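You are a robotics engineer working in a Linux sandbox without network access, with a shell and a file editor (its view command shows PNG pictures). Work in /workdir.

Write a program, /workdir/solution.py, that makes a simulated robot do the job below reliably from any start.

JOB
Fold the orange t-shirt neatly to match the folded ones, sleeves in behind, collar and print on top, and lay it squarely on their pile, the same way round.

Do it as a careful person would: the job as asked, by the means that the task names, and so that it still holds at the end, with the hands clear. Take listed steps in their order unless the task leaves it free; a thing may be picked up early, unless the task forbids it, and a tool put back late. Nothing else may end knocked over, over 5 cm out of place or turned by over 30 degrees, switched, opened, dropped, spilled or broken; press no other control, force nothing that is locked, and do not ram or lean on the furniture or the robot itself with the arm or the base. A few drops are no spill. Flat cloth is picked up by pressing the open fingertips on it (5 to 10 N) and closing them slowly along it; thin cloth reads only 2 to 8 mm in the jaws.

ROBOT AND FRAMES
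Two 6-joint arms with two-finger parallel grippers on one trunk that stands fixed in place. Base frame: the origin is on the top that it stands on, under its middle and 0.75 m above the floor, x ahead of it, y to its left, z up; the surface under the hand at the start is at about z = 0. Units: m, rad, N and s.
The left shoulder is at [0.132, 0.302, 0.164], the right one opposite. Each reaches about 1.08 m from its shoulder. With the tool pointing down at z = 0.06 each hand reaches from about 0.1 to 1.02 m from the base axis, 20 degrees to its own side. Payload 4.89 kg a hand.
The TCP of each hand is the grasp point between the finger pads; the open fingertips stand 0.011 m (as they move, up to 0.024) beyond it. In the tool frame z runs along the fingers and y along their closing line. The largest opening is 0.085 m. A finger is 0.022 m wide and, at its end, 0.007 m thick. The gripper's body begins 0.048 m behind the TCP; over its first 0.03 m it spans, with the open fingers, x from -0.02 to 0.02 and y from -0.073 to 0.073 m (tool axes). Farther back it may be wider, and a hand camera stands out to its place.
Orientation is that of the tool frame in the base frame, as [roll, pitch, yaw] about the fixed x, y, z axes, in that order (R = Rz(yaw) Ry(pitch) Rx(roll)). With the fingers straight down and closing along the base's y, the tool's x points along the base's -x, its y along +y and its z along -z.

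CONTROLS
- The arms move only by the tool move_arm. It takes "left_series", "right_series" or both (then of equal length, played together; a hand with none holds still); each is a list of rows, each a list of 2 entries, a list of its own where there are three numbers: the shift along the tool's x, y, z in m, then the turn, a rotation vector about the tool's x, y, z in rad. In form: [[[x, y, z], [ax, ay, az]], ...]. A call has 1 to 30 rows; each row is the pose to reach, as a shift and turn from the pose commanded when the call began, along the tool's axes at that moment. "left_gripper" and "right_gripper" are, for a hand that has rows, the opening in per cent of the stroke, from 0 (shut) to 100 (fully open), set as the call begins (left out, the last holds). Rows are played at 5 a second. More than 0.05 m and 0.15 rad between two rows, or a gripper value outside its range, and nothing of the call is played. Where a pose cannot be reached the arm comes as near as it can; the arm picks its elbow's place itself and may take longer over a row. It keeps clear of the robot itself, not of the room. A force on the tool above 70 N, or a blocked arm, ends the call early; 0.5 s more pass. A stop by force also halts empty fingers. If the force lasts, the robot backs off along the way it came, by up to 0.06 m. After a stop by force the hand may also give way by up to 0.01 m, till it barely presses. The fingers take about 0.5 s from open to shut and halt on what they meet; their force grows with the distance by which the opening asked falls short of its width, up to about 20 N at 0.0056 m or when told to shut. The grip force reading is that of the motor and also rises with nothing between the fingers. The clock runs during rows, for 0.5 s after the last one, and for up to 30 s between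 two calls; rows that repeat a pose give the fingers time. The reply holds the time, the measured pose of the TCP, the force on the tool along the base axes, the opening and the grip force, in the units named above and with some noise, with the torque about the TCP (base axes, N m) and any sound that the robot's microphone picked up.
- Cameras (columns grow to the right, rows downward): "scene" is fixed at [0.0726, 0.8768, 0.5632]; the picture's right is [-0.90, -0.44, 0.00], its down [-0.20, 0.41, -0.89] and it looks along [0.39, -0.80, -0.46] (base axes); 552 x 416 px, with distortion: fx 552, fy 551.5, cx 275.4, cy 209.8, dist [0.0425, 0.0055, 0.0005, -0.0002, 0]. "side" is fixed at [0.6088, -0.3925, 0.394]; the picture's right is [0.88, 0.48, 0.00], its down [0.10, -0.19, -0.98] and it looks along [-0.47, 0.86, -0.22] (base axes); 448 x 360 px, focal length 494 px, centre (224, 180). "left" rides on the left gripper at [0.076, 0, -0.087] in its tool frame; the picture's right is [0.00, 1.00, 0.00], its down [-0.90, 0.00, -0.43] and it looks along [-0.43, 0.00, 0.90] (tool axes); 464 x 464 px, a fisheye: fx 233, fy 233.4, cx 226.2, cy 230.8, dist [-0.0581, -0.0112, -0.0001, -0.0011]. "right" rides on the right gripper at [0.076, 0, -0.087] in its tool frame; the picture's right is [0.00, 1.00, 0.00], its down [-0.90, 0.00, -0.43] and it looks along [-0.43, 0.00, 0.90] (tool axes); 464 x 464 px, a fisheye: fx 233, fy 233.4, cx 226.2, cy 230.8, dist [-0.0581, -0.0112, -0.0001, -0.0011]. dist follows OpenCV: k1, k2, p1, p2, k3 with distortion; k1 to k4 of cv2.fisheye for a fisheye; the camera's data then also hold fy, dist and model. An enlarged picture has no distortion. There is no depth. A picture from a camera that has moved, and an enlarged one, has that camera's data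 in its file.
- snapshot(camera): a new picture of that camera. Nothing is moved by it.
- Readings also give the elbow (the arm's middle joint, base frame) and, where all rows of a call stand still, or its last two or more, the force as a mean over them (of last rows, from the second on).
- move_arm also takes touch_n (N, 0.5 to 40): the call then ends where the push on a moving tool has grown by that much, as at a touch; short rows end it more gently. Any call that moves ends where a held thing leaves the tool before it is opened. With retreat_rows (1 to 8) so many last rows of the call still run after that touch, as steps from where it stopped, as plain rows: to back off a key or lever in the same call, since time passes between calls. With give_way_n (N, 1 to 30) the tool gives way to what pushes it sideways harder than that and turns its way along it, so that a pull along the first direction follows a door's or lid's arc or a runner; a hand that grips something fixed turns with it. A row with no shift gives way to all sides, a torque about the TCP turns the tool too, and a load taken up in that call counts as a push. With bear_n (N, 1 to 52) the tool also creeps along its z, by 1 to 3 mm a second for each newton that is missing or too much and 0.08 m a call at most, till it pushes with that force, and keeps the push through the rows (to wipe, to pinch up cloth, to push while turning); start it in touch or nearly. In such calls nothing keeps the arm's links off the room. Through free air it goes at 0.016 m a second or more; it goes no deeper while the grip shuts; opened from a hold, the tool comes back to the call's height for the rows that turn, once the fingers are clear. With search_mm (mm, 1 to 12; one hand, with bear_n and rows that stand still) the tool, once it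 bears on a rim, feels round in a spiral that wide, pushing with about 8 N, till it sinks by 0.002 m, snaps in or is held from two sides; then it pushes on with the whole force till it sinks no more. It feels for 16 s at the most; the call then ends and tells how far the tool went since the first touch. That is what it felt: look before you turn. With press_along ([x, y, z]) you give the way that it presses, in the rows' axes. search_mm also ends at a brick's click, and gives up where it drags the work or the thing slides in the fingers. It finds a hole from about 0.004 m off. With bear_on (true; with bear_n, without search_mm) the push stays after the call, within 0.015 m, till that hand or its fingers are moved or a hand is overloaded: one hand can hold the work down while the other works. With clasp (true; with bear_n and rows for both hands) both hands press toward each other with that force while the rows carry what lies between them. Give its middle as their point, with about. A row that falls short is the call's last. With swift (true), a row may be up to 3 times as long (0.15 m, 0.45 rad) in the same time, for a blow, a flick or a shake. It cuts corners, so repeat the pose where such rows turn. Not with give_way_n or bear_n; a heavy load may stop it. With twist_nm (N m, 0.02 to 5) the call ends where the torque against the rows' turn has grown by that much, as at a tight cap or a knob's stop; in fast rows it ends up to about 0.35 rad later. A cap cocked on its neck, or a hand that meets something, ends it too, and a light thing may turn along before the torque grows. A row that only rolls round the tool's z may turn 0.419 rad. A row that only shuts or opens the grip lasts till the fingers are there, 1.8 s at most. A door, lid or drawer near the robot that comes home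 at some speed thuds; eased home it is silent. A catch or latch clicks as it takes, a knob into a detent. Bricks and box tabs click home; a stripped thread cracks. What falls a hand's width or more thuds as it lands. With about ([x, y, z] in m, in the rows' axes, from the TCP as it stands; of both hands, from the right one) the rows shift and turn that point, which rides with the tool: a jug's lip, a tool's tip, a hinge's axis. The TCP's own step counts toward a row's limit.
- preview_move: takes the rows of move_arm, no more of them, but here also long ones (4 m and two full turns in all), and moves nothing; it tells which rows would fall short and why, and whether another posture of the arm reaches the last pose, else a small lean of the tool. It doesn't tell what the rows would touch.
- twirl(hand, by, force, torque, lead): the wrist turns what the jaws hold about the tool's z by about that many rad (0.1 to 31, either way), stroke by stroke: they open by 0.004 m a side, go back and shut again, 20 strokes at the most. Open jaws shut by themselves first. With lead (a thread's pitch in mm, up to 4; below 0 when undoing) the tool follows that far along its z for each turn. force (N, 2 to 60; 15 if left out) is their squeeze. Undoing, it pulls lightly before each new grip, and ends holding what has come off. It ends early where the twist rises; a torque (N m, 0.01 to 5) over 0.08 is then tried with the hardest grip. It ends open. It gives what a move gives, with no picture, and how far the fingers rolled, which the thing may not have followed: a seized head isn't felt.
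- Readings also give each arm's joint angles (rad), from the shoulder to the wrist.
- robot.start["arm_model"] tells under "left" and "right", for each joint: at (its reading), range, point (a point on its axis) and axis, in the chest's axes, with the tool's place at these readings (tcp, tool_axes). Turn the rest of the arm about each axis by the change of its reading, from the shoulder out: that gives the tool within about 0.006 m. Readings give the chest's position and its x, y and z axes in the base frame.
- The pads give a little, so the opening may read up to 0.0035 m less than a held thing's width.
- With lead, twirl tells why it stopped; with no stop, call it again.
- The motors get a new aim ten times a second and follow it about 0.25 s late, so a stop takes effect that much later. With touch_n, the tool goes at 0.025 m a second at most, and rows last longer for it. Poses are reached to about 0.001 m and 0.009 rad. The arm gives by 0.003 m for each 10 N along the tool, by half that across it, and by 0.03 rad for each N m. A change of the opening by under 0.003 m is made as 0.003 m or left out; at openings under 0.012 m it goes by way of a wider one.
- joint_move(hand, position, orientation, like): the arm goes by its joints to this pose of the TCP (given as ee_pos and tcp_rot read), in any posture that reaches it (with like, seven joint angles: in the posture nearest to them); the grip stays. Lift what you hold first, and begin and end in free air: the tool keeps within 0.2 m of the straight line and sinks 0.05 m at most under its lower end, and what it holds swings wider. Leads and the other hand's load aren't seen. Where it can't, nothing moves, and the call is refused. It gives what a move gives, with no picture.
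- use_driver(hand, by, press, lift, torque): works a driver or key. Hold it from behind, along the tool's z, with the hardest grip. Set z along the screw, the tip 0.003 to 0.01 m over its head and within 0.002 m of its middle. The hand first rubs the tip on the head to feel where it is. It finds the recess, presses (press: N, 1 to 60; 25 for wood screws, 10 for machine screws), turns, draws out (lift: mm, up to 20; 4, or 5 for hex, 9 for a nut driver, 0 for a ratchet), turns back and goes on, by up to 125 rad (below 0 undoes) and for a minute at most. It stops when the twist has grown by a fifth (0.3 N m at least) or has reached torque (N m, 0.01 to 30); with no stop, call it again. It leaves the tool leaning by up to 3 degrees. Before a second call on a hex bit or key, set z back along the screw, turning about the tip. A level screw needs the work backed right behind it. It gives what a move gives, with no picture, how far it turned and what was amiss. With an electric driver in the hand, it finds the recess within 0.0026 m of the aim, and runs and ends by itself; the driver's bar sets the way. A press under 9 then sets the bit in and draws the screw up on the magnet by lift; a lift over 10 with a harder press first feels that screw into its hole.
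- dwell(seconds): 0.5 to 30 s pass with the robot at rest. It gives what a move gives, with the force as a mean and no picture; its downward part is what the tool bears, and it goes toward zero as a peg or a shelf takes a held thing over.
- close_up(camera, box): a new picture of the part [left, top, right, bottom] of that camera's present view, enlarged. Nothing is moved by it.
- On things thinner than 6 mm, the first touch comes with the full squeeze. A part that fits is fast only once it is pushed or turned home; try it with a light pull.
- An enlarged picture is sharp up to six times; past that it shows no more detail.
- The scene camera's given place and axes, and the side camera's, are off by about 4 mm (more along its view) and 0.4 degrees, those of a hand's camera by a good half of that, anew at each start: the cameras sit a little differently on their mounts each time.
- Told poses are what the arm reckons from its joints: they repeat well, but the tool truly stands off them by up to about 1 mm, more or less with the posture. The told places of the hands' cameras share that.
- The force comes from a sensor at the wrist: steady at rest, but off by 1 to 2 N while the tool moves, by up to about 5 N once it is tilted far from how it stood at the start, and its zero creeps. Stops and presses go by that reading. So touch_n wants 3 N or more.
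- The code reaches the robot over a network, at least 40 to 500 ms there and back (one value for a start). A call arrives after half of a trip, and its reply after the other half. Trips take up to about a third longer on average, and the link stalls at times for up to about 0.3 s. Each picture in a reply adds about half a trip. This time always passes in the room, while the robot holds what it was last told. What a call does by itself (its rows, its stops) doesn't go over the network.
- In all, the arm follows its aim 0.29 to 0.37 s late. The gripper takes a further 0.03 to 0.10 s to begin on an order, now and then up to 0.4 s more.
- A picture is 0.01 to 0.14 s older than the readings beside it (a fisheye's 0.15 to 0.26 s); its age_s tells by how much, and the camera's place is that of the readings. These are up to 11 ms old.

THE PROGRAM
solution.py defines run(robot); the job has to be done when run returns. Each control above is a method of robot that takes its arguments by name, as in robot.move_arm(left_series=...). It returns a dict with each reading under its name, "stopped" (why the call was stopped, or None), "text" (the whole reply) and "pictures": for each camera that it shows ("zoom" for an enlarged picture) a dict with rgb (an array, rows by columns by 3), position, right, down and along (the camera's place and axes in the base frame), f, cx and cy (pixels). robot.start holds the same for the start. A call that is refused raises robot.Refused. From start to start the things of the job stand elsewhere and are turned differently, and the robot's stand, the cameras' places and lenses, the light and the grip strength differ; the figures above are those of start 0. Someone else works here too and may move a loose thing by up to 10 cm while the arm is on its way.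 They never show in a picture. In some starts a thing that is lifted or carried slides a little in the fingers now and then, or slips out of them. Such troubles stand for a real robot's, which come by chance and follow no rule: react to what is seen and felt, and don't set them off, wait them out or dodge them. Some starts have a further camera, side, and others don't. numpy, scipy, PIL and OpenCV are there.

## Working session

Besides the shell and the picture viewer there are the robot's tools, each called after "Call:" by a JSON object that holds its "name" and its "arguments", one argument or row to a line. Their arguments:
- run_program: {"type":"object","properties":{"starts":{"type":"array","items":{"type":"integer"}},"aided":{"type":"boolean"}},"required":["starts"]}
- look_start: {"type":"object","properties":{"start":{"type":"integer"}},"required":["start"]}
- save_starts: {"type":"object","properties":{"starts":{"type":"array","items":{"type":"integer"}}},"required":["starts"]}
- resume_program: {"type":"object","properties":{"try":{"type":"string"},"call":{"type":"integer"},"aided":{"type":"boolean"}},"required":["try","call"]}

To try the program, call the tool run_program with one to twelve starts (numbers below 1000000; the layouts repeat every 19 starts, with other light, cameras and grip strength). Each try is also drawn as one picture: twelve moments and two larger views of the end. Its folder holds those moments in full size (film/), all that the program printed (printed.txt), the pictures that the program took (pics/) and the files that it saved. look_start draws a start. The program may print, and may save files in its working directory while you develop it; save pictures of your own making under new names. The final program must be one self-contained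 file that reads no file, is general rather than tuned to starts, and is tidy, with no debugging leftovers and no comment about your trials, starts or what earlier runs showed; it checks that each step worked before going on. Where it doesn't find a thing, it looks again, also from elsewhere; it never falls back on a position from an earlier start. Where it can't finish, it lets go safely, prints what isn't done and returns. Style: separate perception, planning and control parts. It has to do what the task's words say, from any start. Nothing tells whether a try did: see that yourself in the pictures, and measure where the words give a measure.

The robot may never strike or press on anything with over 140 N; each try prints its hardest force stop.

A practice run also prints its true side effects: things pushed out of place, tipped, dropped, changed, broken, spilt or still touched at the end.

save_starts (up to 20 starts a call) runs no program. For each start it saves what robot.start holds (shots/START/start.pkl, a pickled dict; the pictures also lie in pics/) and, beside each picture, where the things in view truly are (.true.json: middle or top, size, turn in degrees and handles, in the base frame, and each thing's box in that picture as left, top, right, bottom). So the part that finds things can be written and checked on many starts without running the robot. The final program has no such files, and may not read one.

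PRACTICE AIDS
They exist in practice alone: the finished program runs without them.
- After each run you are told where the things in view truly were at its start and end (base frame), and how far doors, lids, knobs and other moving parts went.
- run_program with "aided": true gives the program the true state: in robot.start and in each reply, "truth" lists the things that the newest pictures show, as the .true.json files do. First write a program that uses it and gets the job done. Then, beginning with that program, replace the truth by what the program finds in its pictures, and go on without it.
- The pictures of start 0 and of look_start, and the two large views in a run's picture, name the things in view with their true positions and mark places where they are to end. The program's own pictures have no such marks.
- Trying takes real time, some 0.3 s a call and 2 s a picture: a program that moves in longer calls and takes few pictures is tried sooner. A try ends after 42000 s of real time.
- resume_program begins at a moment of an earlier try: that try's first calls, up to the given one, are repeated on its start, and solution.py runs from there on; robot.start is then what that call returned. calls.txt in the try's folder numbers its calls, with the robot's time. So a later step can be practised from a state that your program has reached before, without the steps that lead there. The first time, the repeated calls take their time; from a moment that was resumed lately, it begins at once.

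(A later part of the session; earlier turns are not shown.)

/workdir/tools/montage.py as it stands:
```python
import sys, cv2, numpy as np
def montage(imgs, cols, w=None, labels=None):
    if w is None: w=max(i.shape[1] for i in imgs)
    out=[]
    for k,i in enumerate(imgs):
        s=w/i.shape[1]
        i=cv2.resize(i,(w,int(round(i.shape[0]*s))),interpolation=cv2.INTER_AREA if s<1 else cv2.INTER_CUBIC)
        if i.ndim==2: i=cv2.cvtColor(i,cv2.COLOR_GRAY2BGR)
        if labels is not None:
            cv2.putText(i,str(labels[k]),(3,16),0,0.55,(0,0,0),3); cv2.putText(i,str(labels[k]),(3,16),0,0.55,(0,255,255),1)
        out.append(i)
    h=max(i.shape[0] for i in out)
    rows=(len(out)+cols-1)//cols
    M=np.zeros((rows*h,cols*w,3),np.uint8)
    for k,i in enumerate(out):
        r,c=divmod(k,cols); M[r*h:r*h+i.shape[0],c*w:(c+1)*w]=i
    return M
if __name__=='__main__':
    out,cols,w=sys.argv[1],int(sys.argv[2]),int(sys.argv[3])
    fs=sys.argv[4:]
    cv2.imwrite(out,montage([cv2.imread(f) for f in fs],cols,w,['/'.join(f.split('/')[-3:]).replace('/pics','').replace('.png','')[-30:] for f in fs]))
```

View /workdir/viz/all_scene.png

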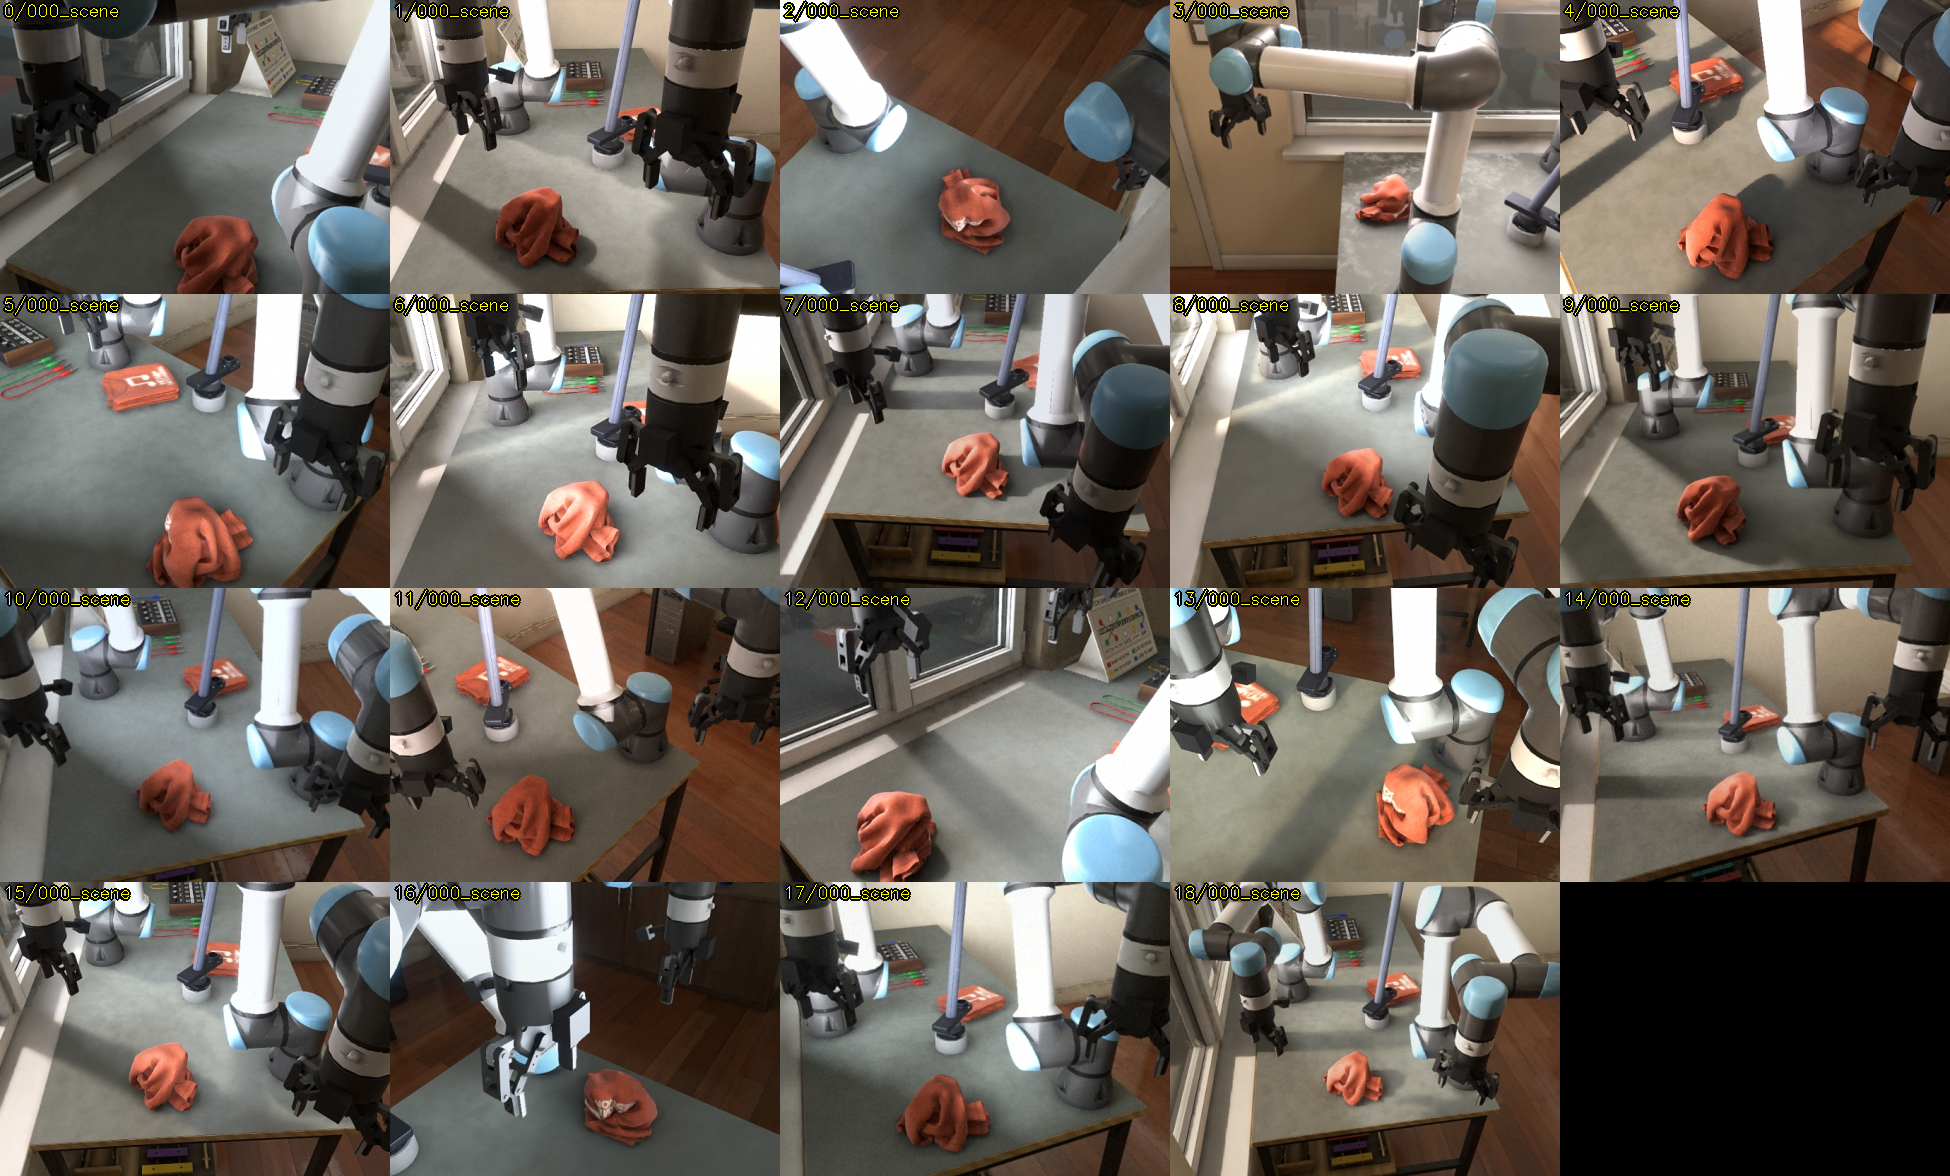

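View /workdir/viz/all_right.png

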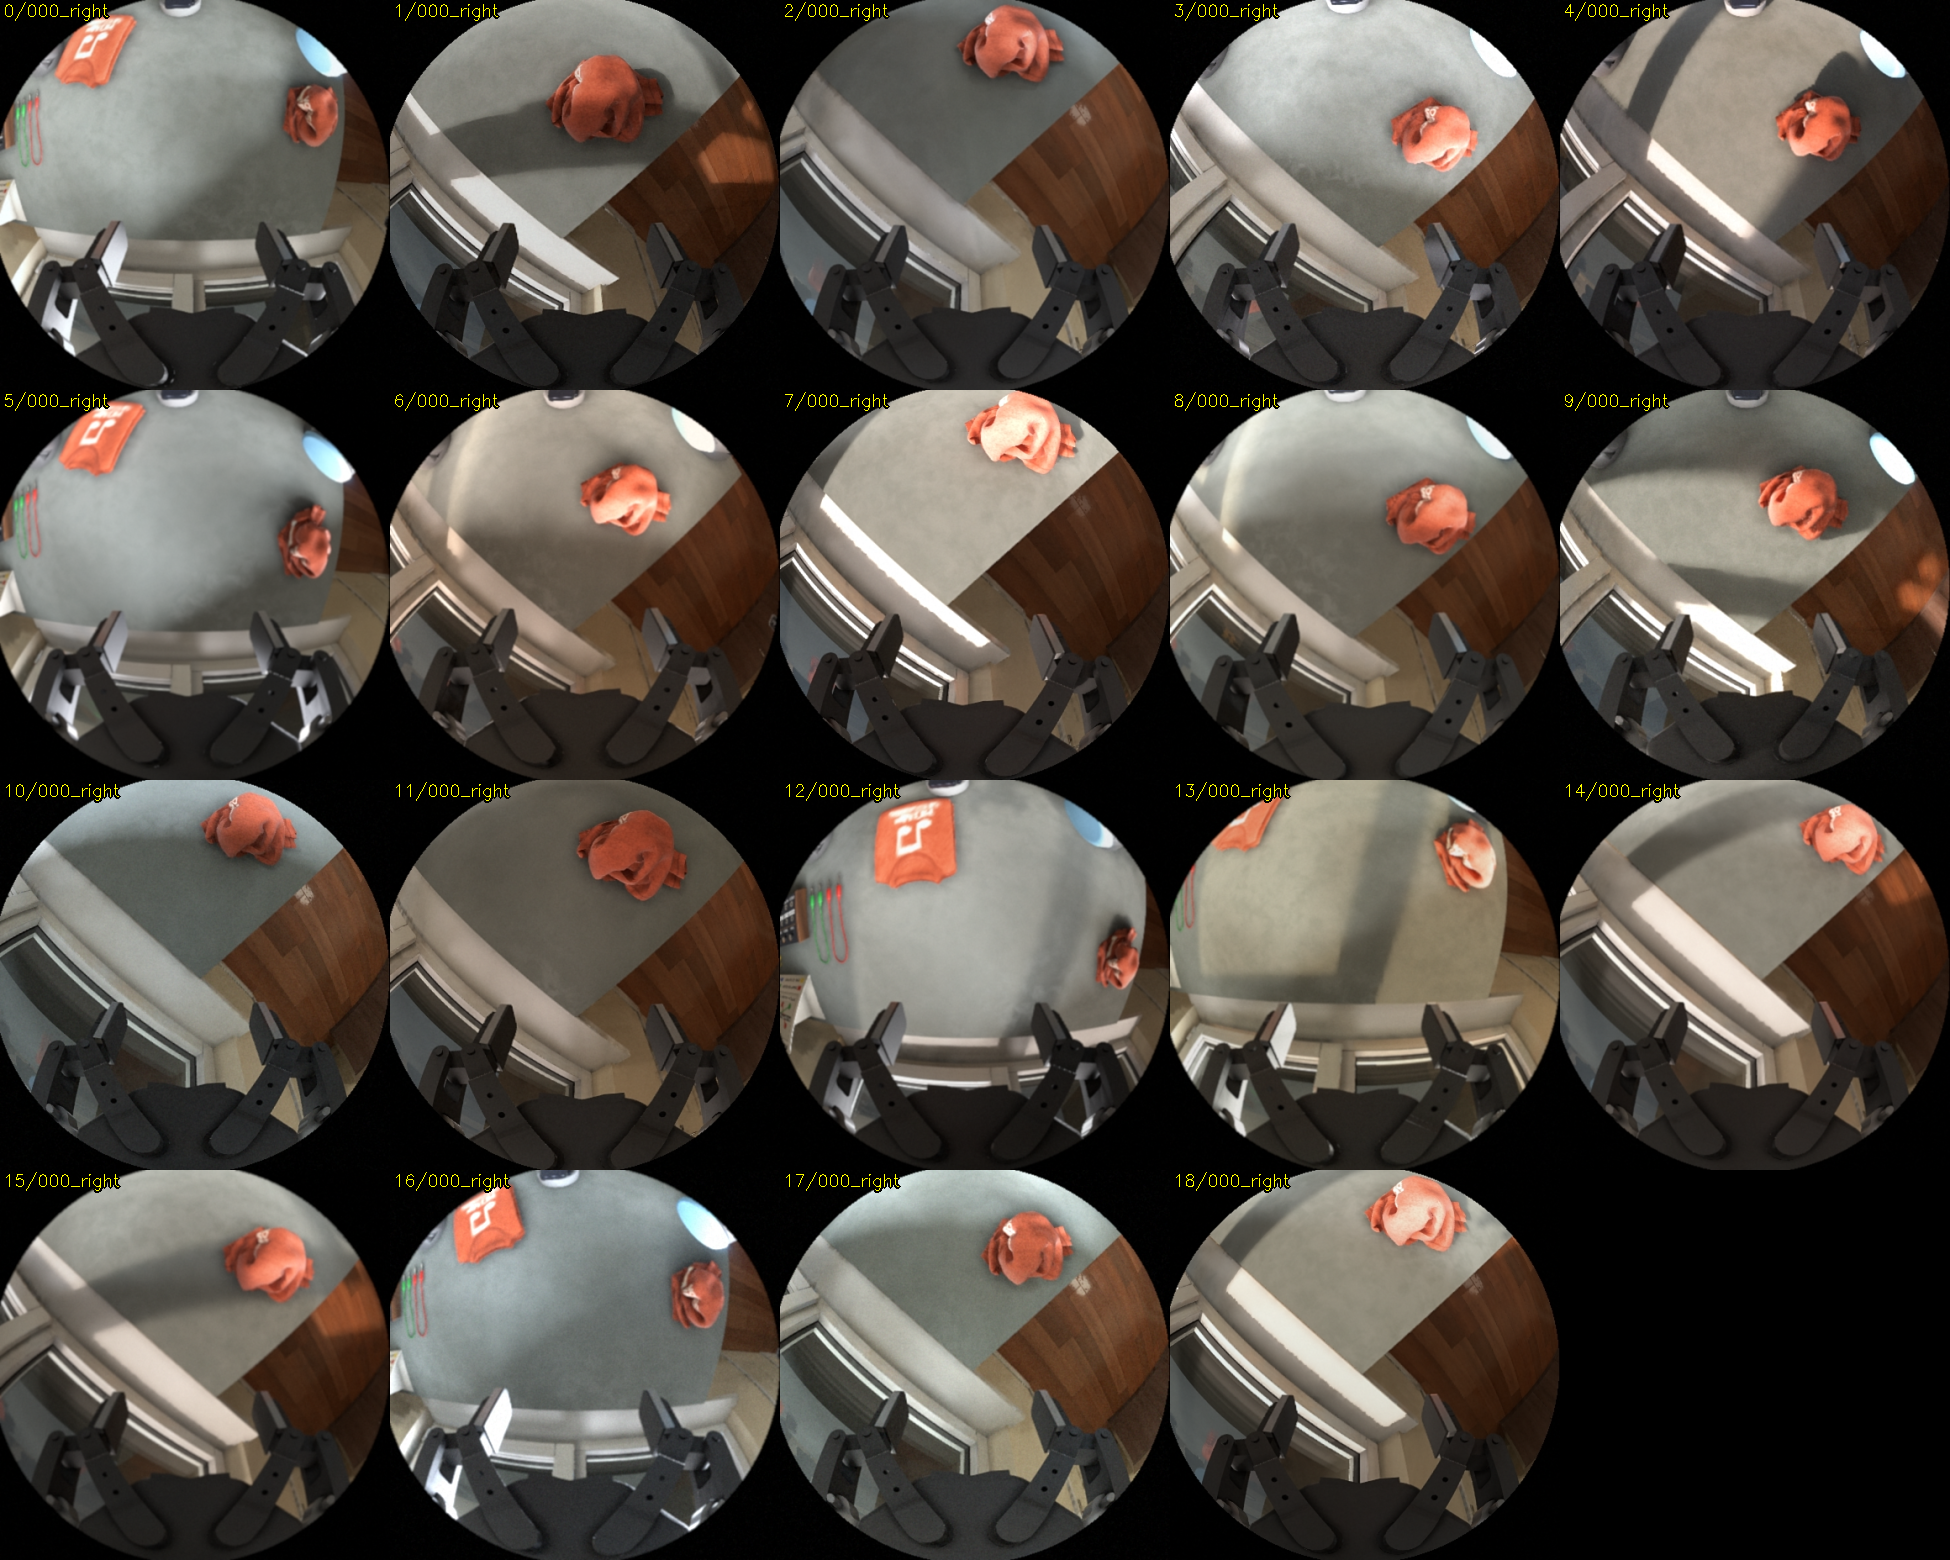

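View /workdir/viz/all_left.png

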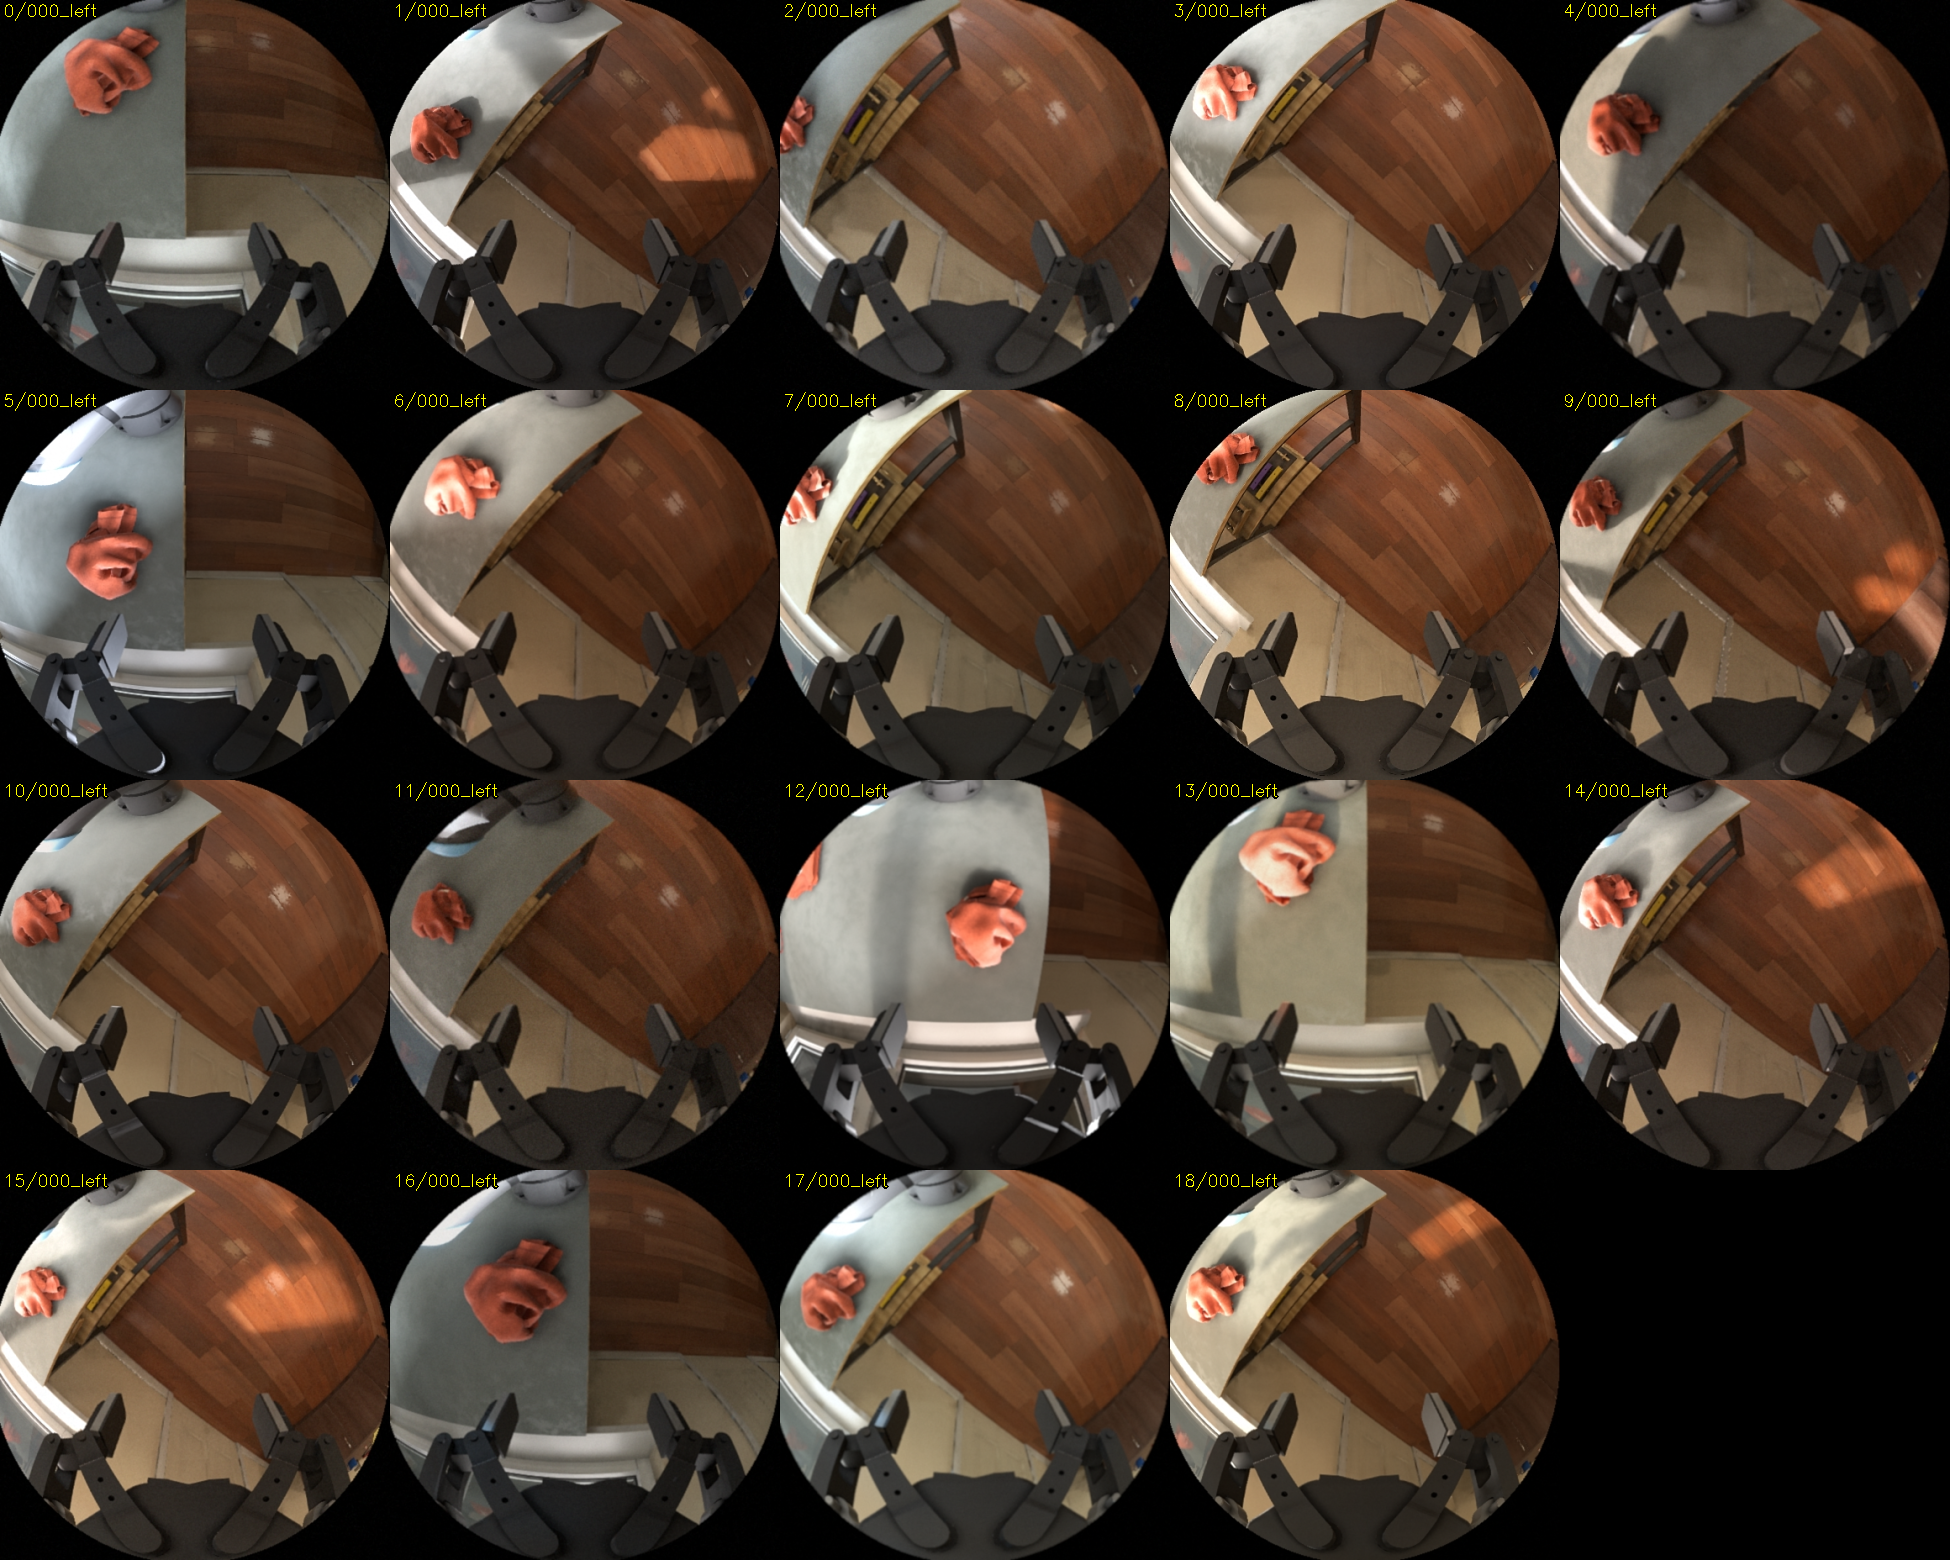

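```bash
cd /workdir; cat > tools/cam.py <<'EOF'
import numpy as np, cv2, json, pickle, glob
def load(png):
    d=json.load(open(png[:-4]+'.json')); d['rgb']=cv2.imread(png)[:,:,::-1].copy()
    for k in('position','right','down','along'): d[k]=np.array(d[k],float)
    return d
def project(c,P):
    P=np.asarray(P,float); d=P-c['position']
    x,y,z=d@c['right'],d@c['down'],d@c['along']
    fx=c['f'];fy=c.get('fy',fx); m=c.get('model'); k=c.get('dist')
    if m=='fisheye':
        r=np.hypot(x,y)+1e-12; t=np.arctan2(r,z); td=t*(1+k[0]*t**2+k[1]*t**4+k[2]*t**6+k[3]*t**8)
        u,v=td*x/r,td*y/r; ok=t<1.15
    else:
        ok=z>0.02; z=np.where(ok,z,1); u,v=x/z,y/z; r2=u*u+v*v; ok=ok&(r2<1.5)
        if m=='radial':
            g=1+k[0]*r2+k[1]*r2**2+k[4]*r2**3
            u,v=u*g+2*k[2]*u*v+k[3]*(r2+2*u*u),v*g+k[2]*(r2+2*v*v)+2*k[3]*u*v
    U=np.stack([fx*u+c['cx'],fy*v+c['cy']],-1)
    h,w=c['rgb'].shape[:2]
    ok=ok&(U[...,0]>=0)&(U[...,0]<w-1)&(U[...,1]>=0)&(U[...,1]<h-1)
    if m=='fisheye': ok&=np.hypot(U[...,0]-c['cx'],U[...,1]-c['cy'])<232
    return U,ok
def rays(c,U):
    U=np.asarray(U,float); fx=c['f'];fy=c.get('fy',fx); m=c.get('model'); k=c.get('dist')
    u,v=(U[...,0]-c['cx'])/fx,(U[...,1]-c['cy'])/fy
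    if m=='fisheye':
        td=np.hypot(u,v)+1e-12; t=td.copy()
        for _ in range(20): t=td/(1+k[0]*t**2+k[1]*t**4+k[2]*t**6+k[3]*t**8)
        x,y,z=np.sin(t)*u/td,np.sin(t)*v/td,np.cos(t)
    else:
        x,y=u.copy(),v.copy()
        if m=='radial':
            for _ in range(10):
                r2=x*x+y*y; g=1+k[0]*r2+k[1]*r2**2; x,y=u/g,v/g
        z=np.ones_like(x)
    D=x[...,None]*c['right']+y[...,None]*c['down']+z[...,None]*c['along']
    return D/np.linalg.norm(D,axis=-1,keepdims=True)
def onplane(c,U,z=0):
    D=rays(c,U); t=(z-c['position'][2])/D[...,2]; return c['position']+t[...,None]*D
def top(c,x0,x1,y0,y1,res,z=0):
    X,Y=np.meshgrid(np.arange(x1,x0,-res),np.arange(y1,y0,-res),indexing='ij')
    U,ok=project(c,np.stack([X,Y,np.full_like(X,z)],-1))
    im=cv2.remap(c['rgb'],U[...,0].astype(np.float32),U[...,1].astype(np.float32),cv2.INTER_LINEAR); im[~ok]=0
    return im,ok
def grid(im,x0,x1,y0,y1,res,step=0.1):
    im=im.copy(); ov=im.copy()
    for x in np.arange(np.ceil(x0/step)*step,x1,step):
        r=int(round((x1-x)/res)); cv2.line(ov,(0,r),(im.shape[1],r),(255,255,0),1)
    for y in np.arange(np.ceil(y0/step)*step,y1,step):
        r=int(round((y1-y)/res)); cv2.line(ov,(r,0),(r,im.shape[0]),(255,255,0),1)
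    im=cv2.addWeighted(im,0.75,ov,0.25,0)
    for x in np.arange(np.ceil(x0/step)*step,x1,step):
        r=int(round((x1-x)/res)); cv2.putText(im,'%.2f'%x,(0,r),0,0.35,(0,255,255),1)
    for y in np.arange(np.ceil(y0/step)*step,y1,step):
        r=int(round((y1-y)/res)); cv2.putText(im,'%.2f'%y,(r-10,im.shape[0]-3),0,0.35,(0,255,255),1)
    return im
EOF
cat > /tmp/a.py <<'EOF'
import sys; sys.path.insert(0,'tools')
from cam import *; from montage import montage
for i in range(19):
    T={}
    for f in glob.glob(f'shots/{i}/pics/*.true.json'):
        for t in json.load(open(f))['things']: T[t['name']+str(t['centre'])]=t
    s=[t for t in T.values() if t['name']=='orange t-shirt'][0]
    d=np.array(s['neck'])-s['centre']
    st=pickle.load(open(f'shots/{i}/start.pkl','rb'))
    print(i,s['centre'][:2],'neckdir %.0f'%np.degrees(np.arctan2(d[1],d[0])),[(t['name'][:6],t['centre'],t.get('yaw')) for t in T.values() if t is not s],'side' in st['pictures'],st['left_ee_pos'],st['right_ee_pos'],st['pictures']['scene']['position'])
ims=[]
for i in (0,12,1,3,7,17):
    B=(-0.5,0.9,-0.7,0.8,0.0025)
    acc=0;w=0
    for c in ('scene','left','right'):
        im,ok=top(load(f'shots/{i}/pics/000_{c}.png'),*B); acc=acc+im*1.0;w=w+ok
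    ims.append(grid((acc/np.maximum(w,1)[...,None]).astype(np.uint8)[:,:,::-1],*B))
cv2.imwrite('viz/a.png',montage(ims,3,600,(0,12,1,3,7,17)))
EOF
python3 /tmp/a.py
```

```text
0 [0.285, 0.34] neckdir 165 [('window', [0.779, 0.006, 0.377], None)] True [0.4583, 0.506, 0.2886] [0.3876, 0.0284, 0.3693] [0.0726 0.8768 0.5632]
1 [0.376, 0.096] neckdir 133 [] True [0.4369, 0.4766, 0.3419] [0.4717, 0.0578, 0.2872] [0.8171 0.6588 0.6321]
2 [0.333, 0.105] neckdir 135 [] True [0.4621, 0.5974, 0.2655] [0.5606, 0.027, 0.3012] [ 0.2625 -0.2471  0.8934]
3 [0.36, 0.197] neckdir 117 [] True [0.5346, 0.5558, 0.3423] [0.3875, 0.031, 0.3455] [-0.2481  0.9373  0.8486]
4 [0.344, 0.172] neckdir 124 [('window', [0.414, -0.334, 0.377], None)] True [0.4234, 0.4824, 0.3207] [0.3882, 0.0114, 0.3724] [0.8116 0.3144 0.8034]
5 [0.396, 0.334] neckdir -165 [] True [0.3586, 0.5123, 0.3108] [0.3871, 0.0314, 0.3618] [0.7135 0.6516 0.6926]
6 [0.302, 0.142] neckdir 115 [('window', [0.414, -0.405, 0.377], None)] True [0.4486, 0.4302, 0.3314] [0.3867, 0.0385, 0.3723] [0.7875 0.6009 0.6458]
7 [0.245, 0.155] neckdir 124 [] True [0.4083, 0.5756, 0.2733] [0.4709, 0.0606, 0.2797] [0.7146 0.6931 0.7613]
8 [0.34, 0.191] neckdir 116 [('window', [0.414, -0.405, 0.377], None)] True [0.5939, 0.5442, 0.3422] [0.3867, 0.0381, 0.3426] [0.8686 0.6316 0.7838]
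9 [0.306, 0.127] neckdir 111 [] True [0.4438, 0.572, 0.3439] [0.3882, 0.0078, 0.362] [0.8625 0.7394 0.6205]
10 [0.331, 0.11] neckdir 130 [('window', [0.414, -0.405, 0.377], None)] True [0.3954, 0.5117, 0.3203] [0.5607, -0.0153, 0.3238] [0.8135 0.4892 0.8259]
11 [0.32, 0.118] neckdir 110 [('window', [0.414, -0.405, 0.377], None)] True [0.384, 0.5013, 0.3512] [0.474, 0.0225, 0.2902] [0.8564 0.2642 0.8186]
12 [0.449, 0.492] neckdir -177 [('folded', [0.185, -0.069, 0.031], -89.0), ('folded', [0.193, -0.067, 0.01], -90.0)] True [0.4424, 0.4649, 0.3535] [0.3849, 0.0535, 0.3474] [-0.046   0.7823  0.6096]
13 [0.273, 0.338] neckdir -168 [('window', [0.779, 0.006, 0.377], None)] True [0.4252, 0.4884, 0.3021] [0.4669, 0.0866, 0.3417] [0.7352 0.3819 0.8027]
14 [0.335, 0.188] neckdir 125 [] True [0.4313, 0.5728, 0.3495] [0.5608, -0.0174, 0.3183] [1.0364 0.5604 0.6554]
15 [0.347, 0.184] neckdir 120 [('window', [0.414, -0.334, 0.377], None)] True [0.4512, 0.6362, 0.3745] [0.4746, 0.0143, 0.3262] [0.7931 0.6921 0.8426]
16 [0.318, 0.357] neckdir 179 [('window', [0.779, 0.006, 0.377], None)] True [0.3722, 0.4852, 0.2814] [0.3848, 0.0519, 0.3677] [ 0.6067 -0.195   0.6793]
17 [0.318, 0.128] neckdir 145 [('window', [0.343, -0.405, 0.377], None)] True [0.3935, 0.4908, 0.331] [0.4742, 0.0039, 0.3406] [0.9257 0.4802 0.6658]
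18 [0.329, 0.118] neckdir 135 [('window', [0.414, -0.405, 0.377], None)] True [0.4297, 0.5191, 0.3377] [0.5614, 0.0048, 0.3006] [1.0426 0.6802 1.048 ]
```

View /workdir/viz/a.png

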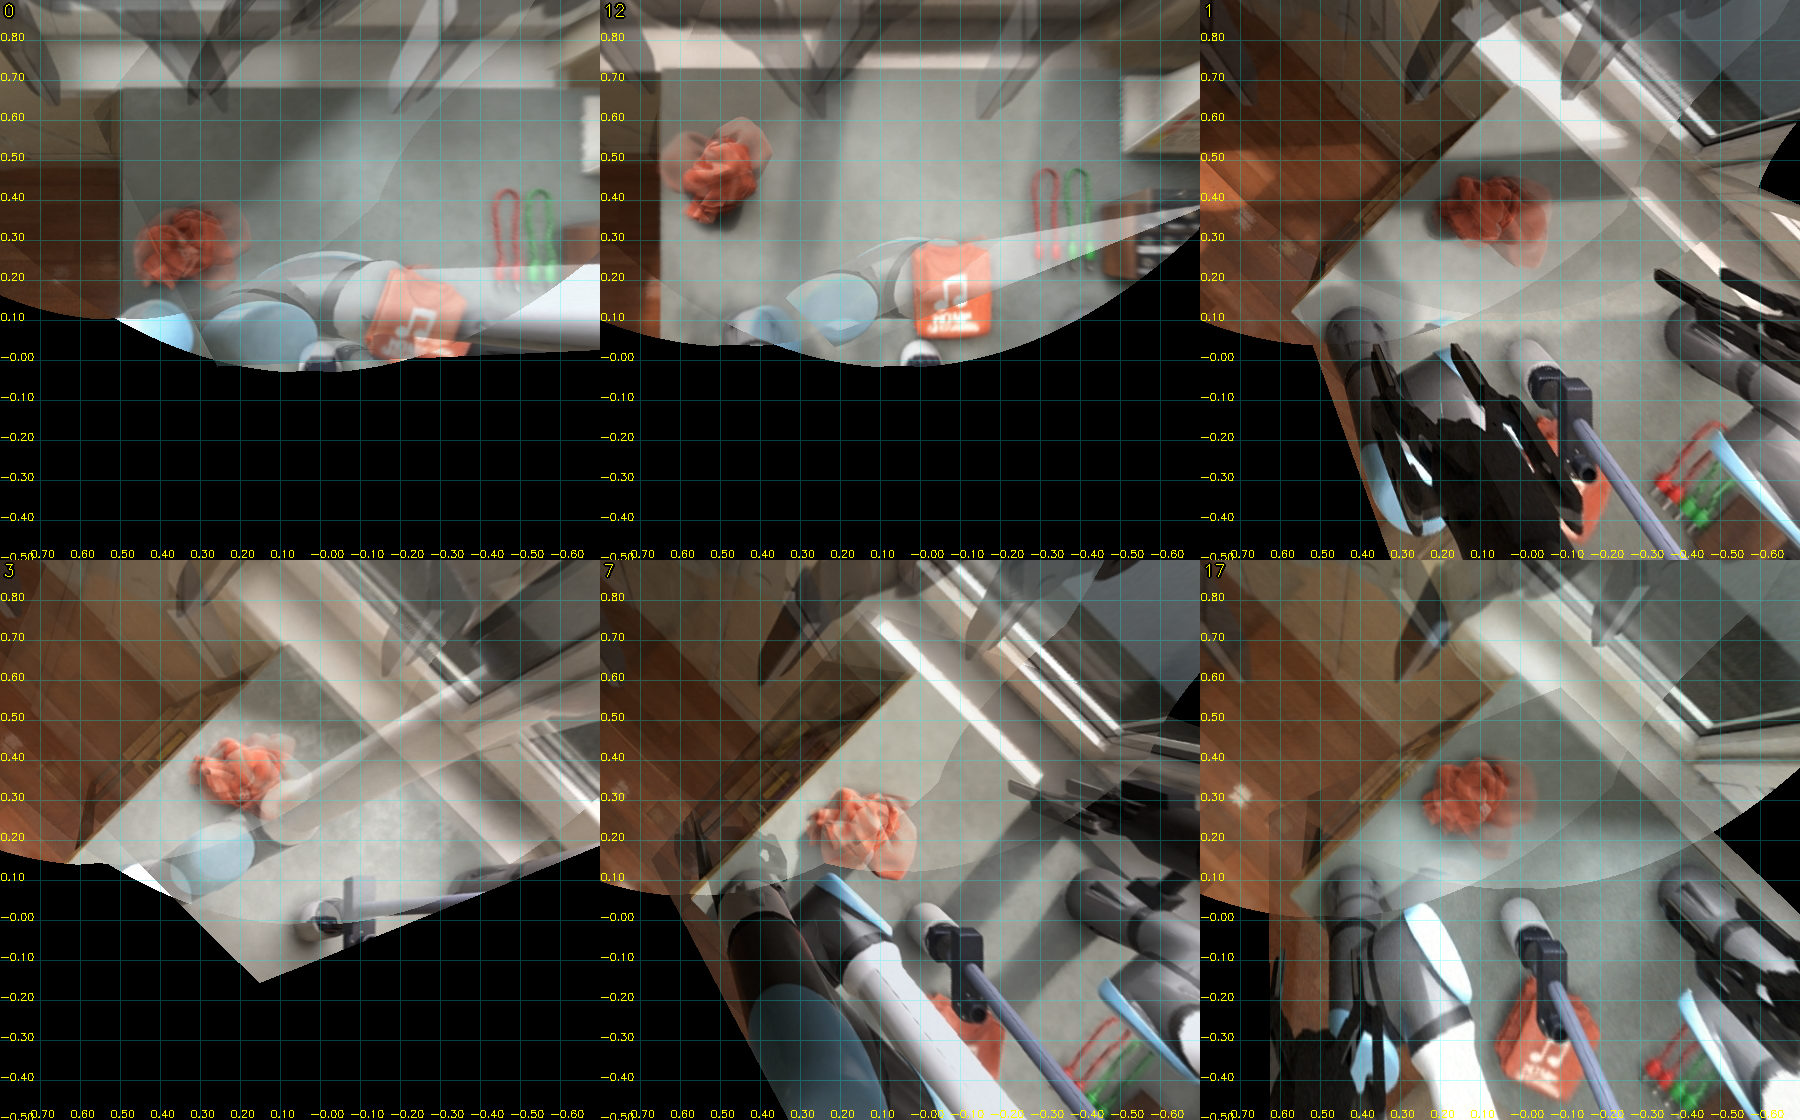

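Call:
{"name": "look_start", "arguments": {
  "start": 4
}}

```text
t: 0.0
left_ee_pos: [0.4234, 0.4824, 0.3207]
left_tcp_rot: [-3.142, 0.0, 3.141]
left_force: [0.0, 0.0, 0.0]
left_ft_torque: [0.0, 0.0, 0.0]
left_opening: 0.0852
left_gripper_force: 0.2
left_joint angles: [-0.541, -0.358, 0.0, 1.927, 1.571, 1.571, -0.543]
left_elbow: [-0.064, 0.337, 0.562]
right_ee_pos: [0.3882, 0.0114, 0.3724]
right_tcp_rot: [3.14, 0.0, 3.141]
right_force: [0.0, 0.0, 0.0]
right_ft_torque: [0.0, 0.0, 0.0]
right_opening: 0.0852
right_gripper_force: 0.1
right_joint angles: [0.67, 0.079, 0.0, 1.424, 1.504, 1.569, 0.67]
right_elbow: [0.0821, -0.394, 0.5882]
chest position: [-0.0001, -0.0001, 0.1641]
chest axes: [[1.0, -0.0002, 0.0], [0.0002, 1.0, 0.0], [0.0, 0.0, 1.0]]
pictures: runs/002_start4/pics/000_scene.png, runs/002_start4/pics/000_right.png, runs/002_start4/pics/000_left.png, runs/002_start4/pics/000_side.png
```

```bash
cd /workdir; cat > solution.py <<'EOF'
import time, os, sys
def run(robot):
    print(os.getcwd(), sys.version, os.cpu_count())
    print([a for a in dir(robot) if not a.startswith('_')])
    print(robot.start.get('truth'))
    t=time.time()
    r=robot.move_arm(right_series=[[[0,0,-0.02*(i+1)],[0,0,0]] for i in range(10)])
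    print(time.time()-t, r.keys(), r['pictures'].keys()); print(r['text']); print(r.get('truth'))
    t=time.time()
    r=robot.snapshot(camera='right'); print(time.time()-t, r.keys(), r['pictures'].keys()); print(r['text'])
    t=time.time()
    r=robot.close_up(camera='right',box=[100,0,332,232]); print(time.time()-t, r.keys(), {k:(v if k!='rgb' else v.shape) for k,v in r['pictures']['zoom'].items()}); print(r['text'])
    t=time.time()
    r=robot.preview_move(right_series=[[[0.6,0,0.3],[0,0,0]]]); print(time.time()-t, r.keys()); print(r['text'])
    t=time.time()
    r=robot.dwell(seconds=5); print(time.time()-t, r.keys()); print(r['text'])
EOF
```

```text
(no output)
```

Call:
{"name": "run_program", "arguments": {
  "starts": [4],
  "aided": true
}}

```text
start 4: the program ran to its end; ended at 10 s after 5 calls; force stops 0; side effects: none; picture: runs/003_start4/film.png
truly, at the start (base frame, m): orange t-shirt middle [0.344, 0.172, 0.034], its own corners (two of the hem, then the upper outer ends) [[0.401, 0.116, 0.001], [0.345, 0.16, 0.001], [0.379, 0.275, 0.001], [0.335, 0.091, 0.001]], the middle of its top edge [0.298, 0.24, 0.01], 18% lying open; window handle middle [0.414, -0.334, 0.377], turned to 0.0 degrees (shut 0.0, open 90.0)
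truly, at the end (base frame, m): orange t-shirt middle [0.344, 0.172, 0.034], its own corners (two of the hem, then the upper outer ends) [[0.401, 0.116, 0.001], [0.345, 0.16, 0.001], [0.379, 0.275, 0.001], [0.335, 0.091, 0.001]], the middle of its top edge [0.298, 0.24, 0.01], 18% lying open; window handle middle [0.414, -0.334, 0.377], turned to 0.0 degrees (shut 0.0, open 90.0)
truly, parts that move: window handle turns from 0 (shut) to 90 (open) degrees: 0 at the start, 0 to 0 on the way, 0 at the end
, 0.172, 0.034], 'corners': [[0.262, 0.15, 0.008], [0.339, 0.068, 0.01], [0.435, 0.213, 0.007], [0.352, 0.289, 0.003]], 'top_z': 0.113, 'own_corners': [[0.401, 0.116, 0.001], [0.345, 0.16, 0.001], [0.379, 0.275, 0.001], [0.335, 0.091, 0.001]], 'lies_open': 0.18, 'neck': [0.298, 0.24, 0.01]}, {'name': 'window handle', 'centre': [0.414, -0.334, 0.377], 'handles': [[0.408, -0.329, 0.338]], 'moves': 'turns', 'axis': [-0.71, 0.71, 0.0], 'pivot': [0.438, -0.359, 0.418], 'now': 0.0, 'shut_open': [0.0, 90.0]}]
1.8519036769866943 dict_keys(['stopped', 'text', 'taken', 'truth', 'pictures']) dict_keys(['right'])
taken
1.8475465774536133 dict_keys(['stopped', 'text', '0.46 times; it has an f, cx and cy of its own', 'truth', 'pictures']) {'position': array([0.3119, 0.011 , 0.6591]), 'right': array([6.0e-04, 1.0e+00, 1.6e-03]), 'down': array([ 0.9022, -0.0013,  0.4315]), 'along': array([ 0.4315,  0.0011, -0.9022]), 'f': 108.2, 'cx': 231.8, 'cy': 231.8, 'age_s': 0.196, 'rgb': (464, 464, 3)}
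0.46 times; it has an f, cx and cy of its own
1.014723539352417 dict_keys(['stopped', 'text', 'right hand would fall short', 'truth', 'pictures'])
right hand would fall short: row 1 (row 1: the arm would meet the robot's body; short by 0.262 m and 0.0 rad; another posture of the arm reaches the last pose)
8.271188497543335 dict_keys(['stopped', 'text', 't', 'left_ee_pos', 'left_tcp_rot', 'left_force', 'left_mean force', 'left_ft_torque', 'left_opening', 'left_gripper_force', 'left_joint angles', 'left_elbow', 'right_ee_pos', 'right_tcp_rot', 'right_force', 'right_mean force', 'right_ft_torque', 'right_opening', 'right_gripper_force', 'right_joint angles', 'right_elbow', 'chest position', 'chest axes', 'truth', 'pictures'])
t: 10.2
left_ee_pos: [0.4234, 0.4824, 0.3207]
left_tcp_rot: [-3.142, 0.0, 3.141]
left_force: [0.3, 0.1, -0.1]
left_mean force: [0.06, -0.06, -0.06]
left_ft_torque: [-0.02, 0.04, 0.01]
left_opening: 0.0852
left_gripper_force: 0.1
left_joint angles: [-0.541, -0.356, 0.0, 1.927, 1.571, 1.571, -0.543]
left_elbow: [-0.064, 0.3382, 0.562]
right_ee_pos: [0.3883, 0.0112, 0.5721]
right_tcp_rot: [3.14, 0.0, 3.141]
right_force: [-0.2, -0.2, -0.3]
right_mean force: [-0.25, -0.27, -0.38]
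right_ft_torque: [0.03, -0.03, -0.01]
right_opening: 0.0852
right_gripper_force: 0.1
right_joint angles: [0.67, 0.274, 0.0, 0.634, 0.911, 1.569, 0.67]
right_elbow: [0.1461, -0.343, 0.5728]
chest position: [-0.0001, -0.0001, 0.1641]
chest axes: [[1.0, 0.0, 0.0], [0.0, 1.0, 0.0], [0.0, 0.0, 1.0]]
```

```bash
cd /workdir; ls -R runs/003_start4; cat runs/003_start4/calls.txt; head -c 1500 runs/003_start4/printed.txt; python3 tools/montage.py viz/a.png 4 480 runs/002_start4/pics/000_s*.png runs/003_start4/pics/00[1-9]*.png
```

```text
runs/003_start4:
calls.txt
film
film.png
pics
printed.txt
solution.py

runs/003_start4/film:
00_0s.png
01_0s.png
02_0s.png
03_10s.png
04_10s.png
05_10s.png
06_10s.png
07_10s.png
08_10s.png
09_10s.png
10_10s.png
11_10s.png

runs/003_start4/pics:
000_left.json
000_left.png
000_right.json
000_right.png
000_scene.json
000_scene.png
000_side.json
000_side.png
002_right.json
002_right.png
003_zoom.json
003_zoom.png
1 2.9 s move_arm
2 3.3 s snapshot
3 3.8 s close_up
4 4.4 s preview_move
5 10.2 s dwell
/workdir/runs/003_start4 3.13.15 (main, Aug  5 2026, 12:25:43) [GCC 15.3.0] 2
['Refused', 'start']
[{'name': 'orange t-shirt', 'centre': [0.344, 0.172, 0.034], 'corners': [[0.262, 0.15, 0.008], [0.339, 0.068, 0.01], [0.435, 0.213, 0.007], [0.352, 0.289, 0.003]], 'top_z': 0.113, 'own_corners': [[0.401, 0.116, 0.001], [0.345, 0.16, 0.001], [0.379, 0.275, 0.001], [0.335, 0.091, 0.001]], 'lies_open': 0.18, 'neck': [0.298, 0.24, 0.01]}, {'name': 'window handle', 'centre': [0.414, -0.334, 0.377], 'handles': [[0.408, -0.329, 0.338]], 'moves': 'turns', 'axis': [-0.71, 0.71, 0.0], 'pivot': [0.438, -0.359, 0.418], 'now': 0.0, 'shut_open': [0.0, 90.0]}]
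4.599162578582764 dict_keys(['stopped', 'text', 't', 'left_ee_pos', 'left_tcp_rot', 'left_force', 'left_ft_torque', 'left_opening', 'left_gripper_force', 'left_joint angles', 'left_elbow', 'right_ee_pos', 'right_tcp_rot', 'right_force', 'right_ft_torque', 'right_opening', 'right_gripper_force', 'right_joint angles', 'right_elbow', "right joints allow a turn about the tool's z of", 'chest position', 'chest axes', 'truth', 'pictures']) dict_keys([])
t: 2.9
left_ee_pos: [0.4234, 0.4824, 0.3207]
left_tcp_rot: [-3.142, 0.0, 3.141]
left_force: [-0.1, -0.1, 0.2]
left_ft_torque: [0.02, -0.01, 0.0]
left_opening: 0.0852
left_gripper_force: 0.0
left_joint angles: [-0.541, -0.356, 0.0, 1.927, 1.571, 1.571, -0.543]
left_elbow: [-0.064, 0.3382, 0.562]
right_ee_pos: [0.3876, 0.0111, 0.572]
right_tcp_rot: [3.14, 0.002, 3.141]
right_force: [-0.4, 0.2, -0
```

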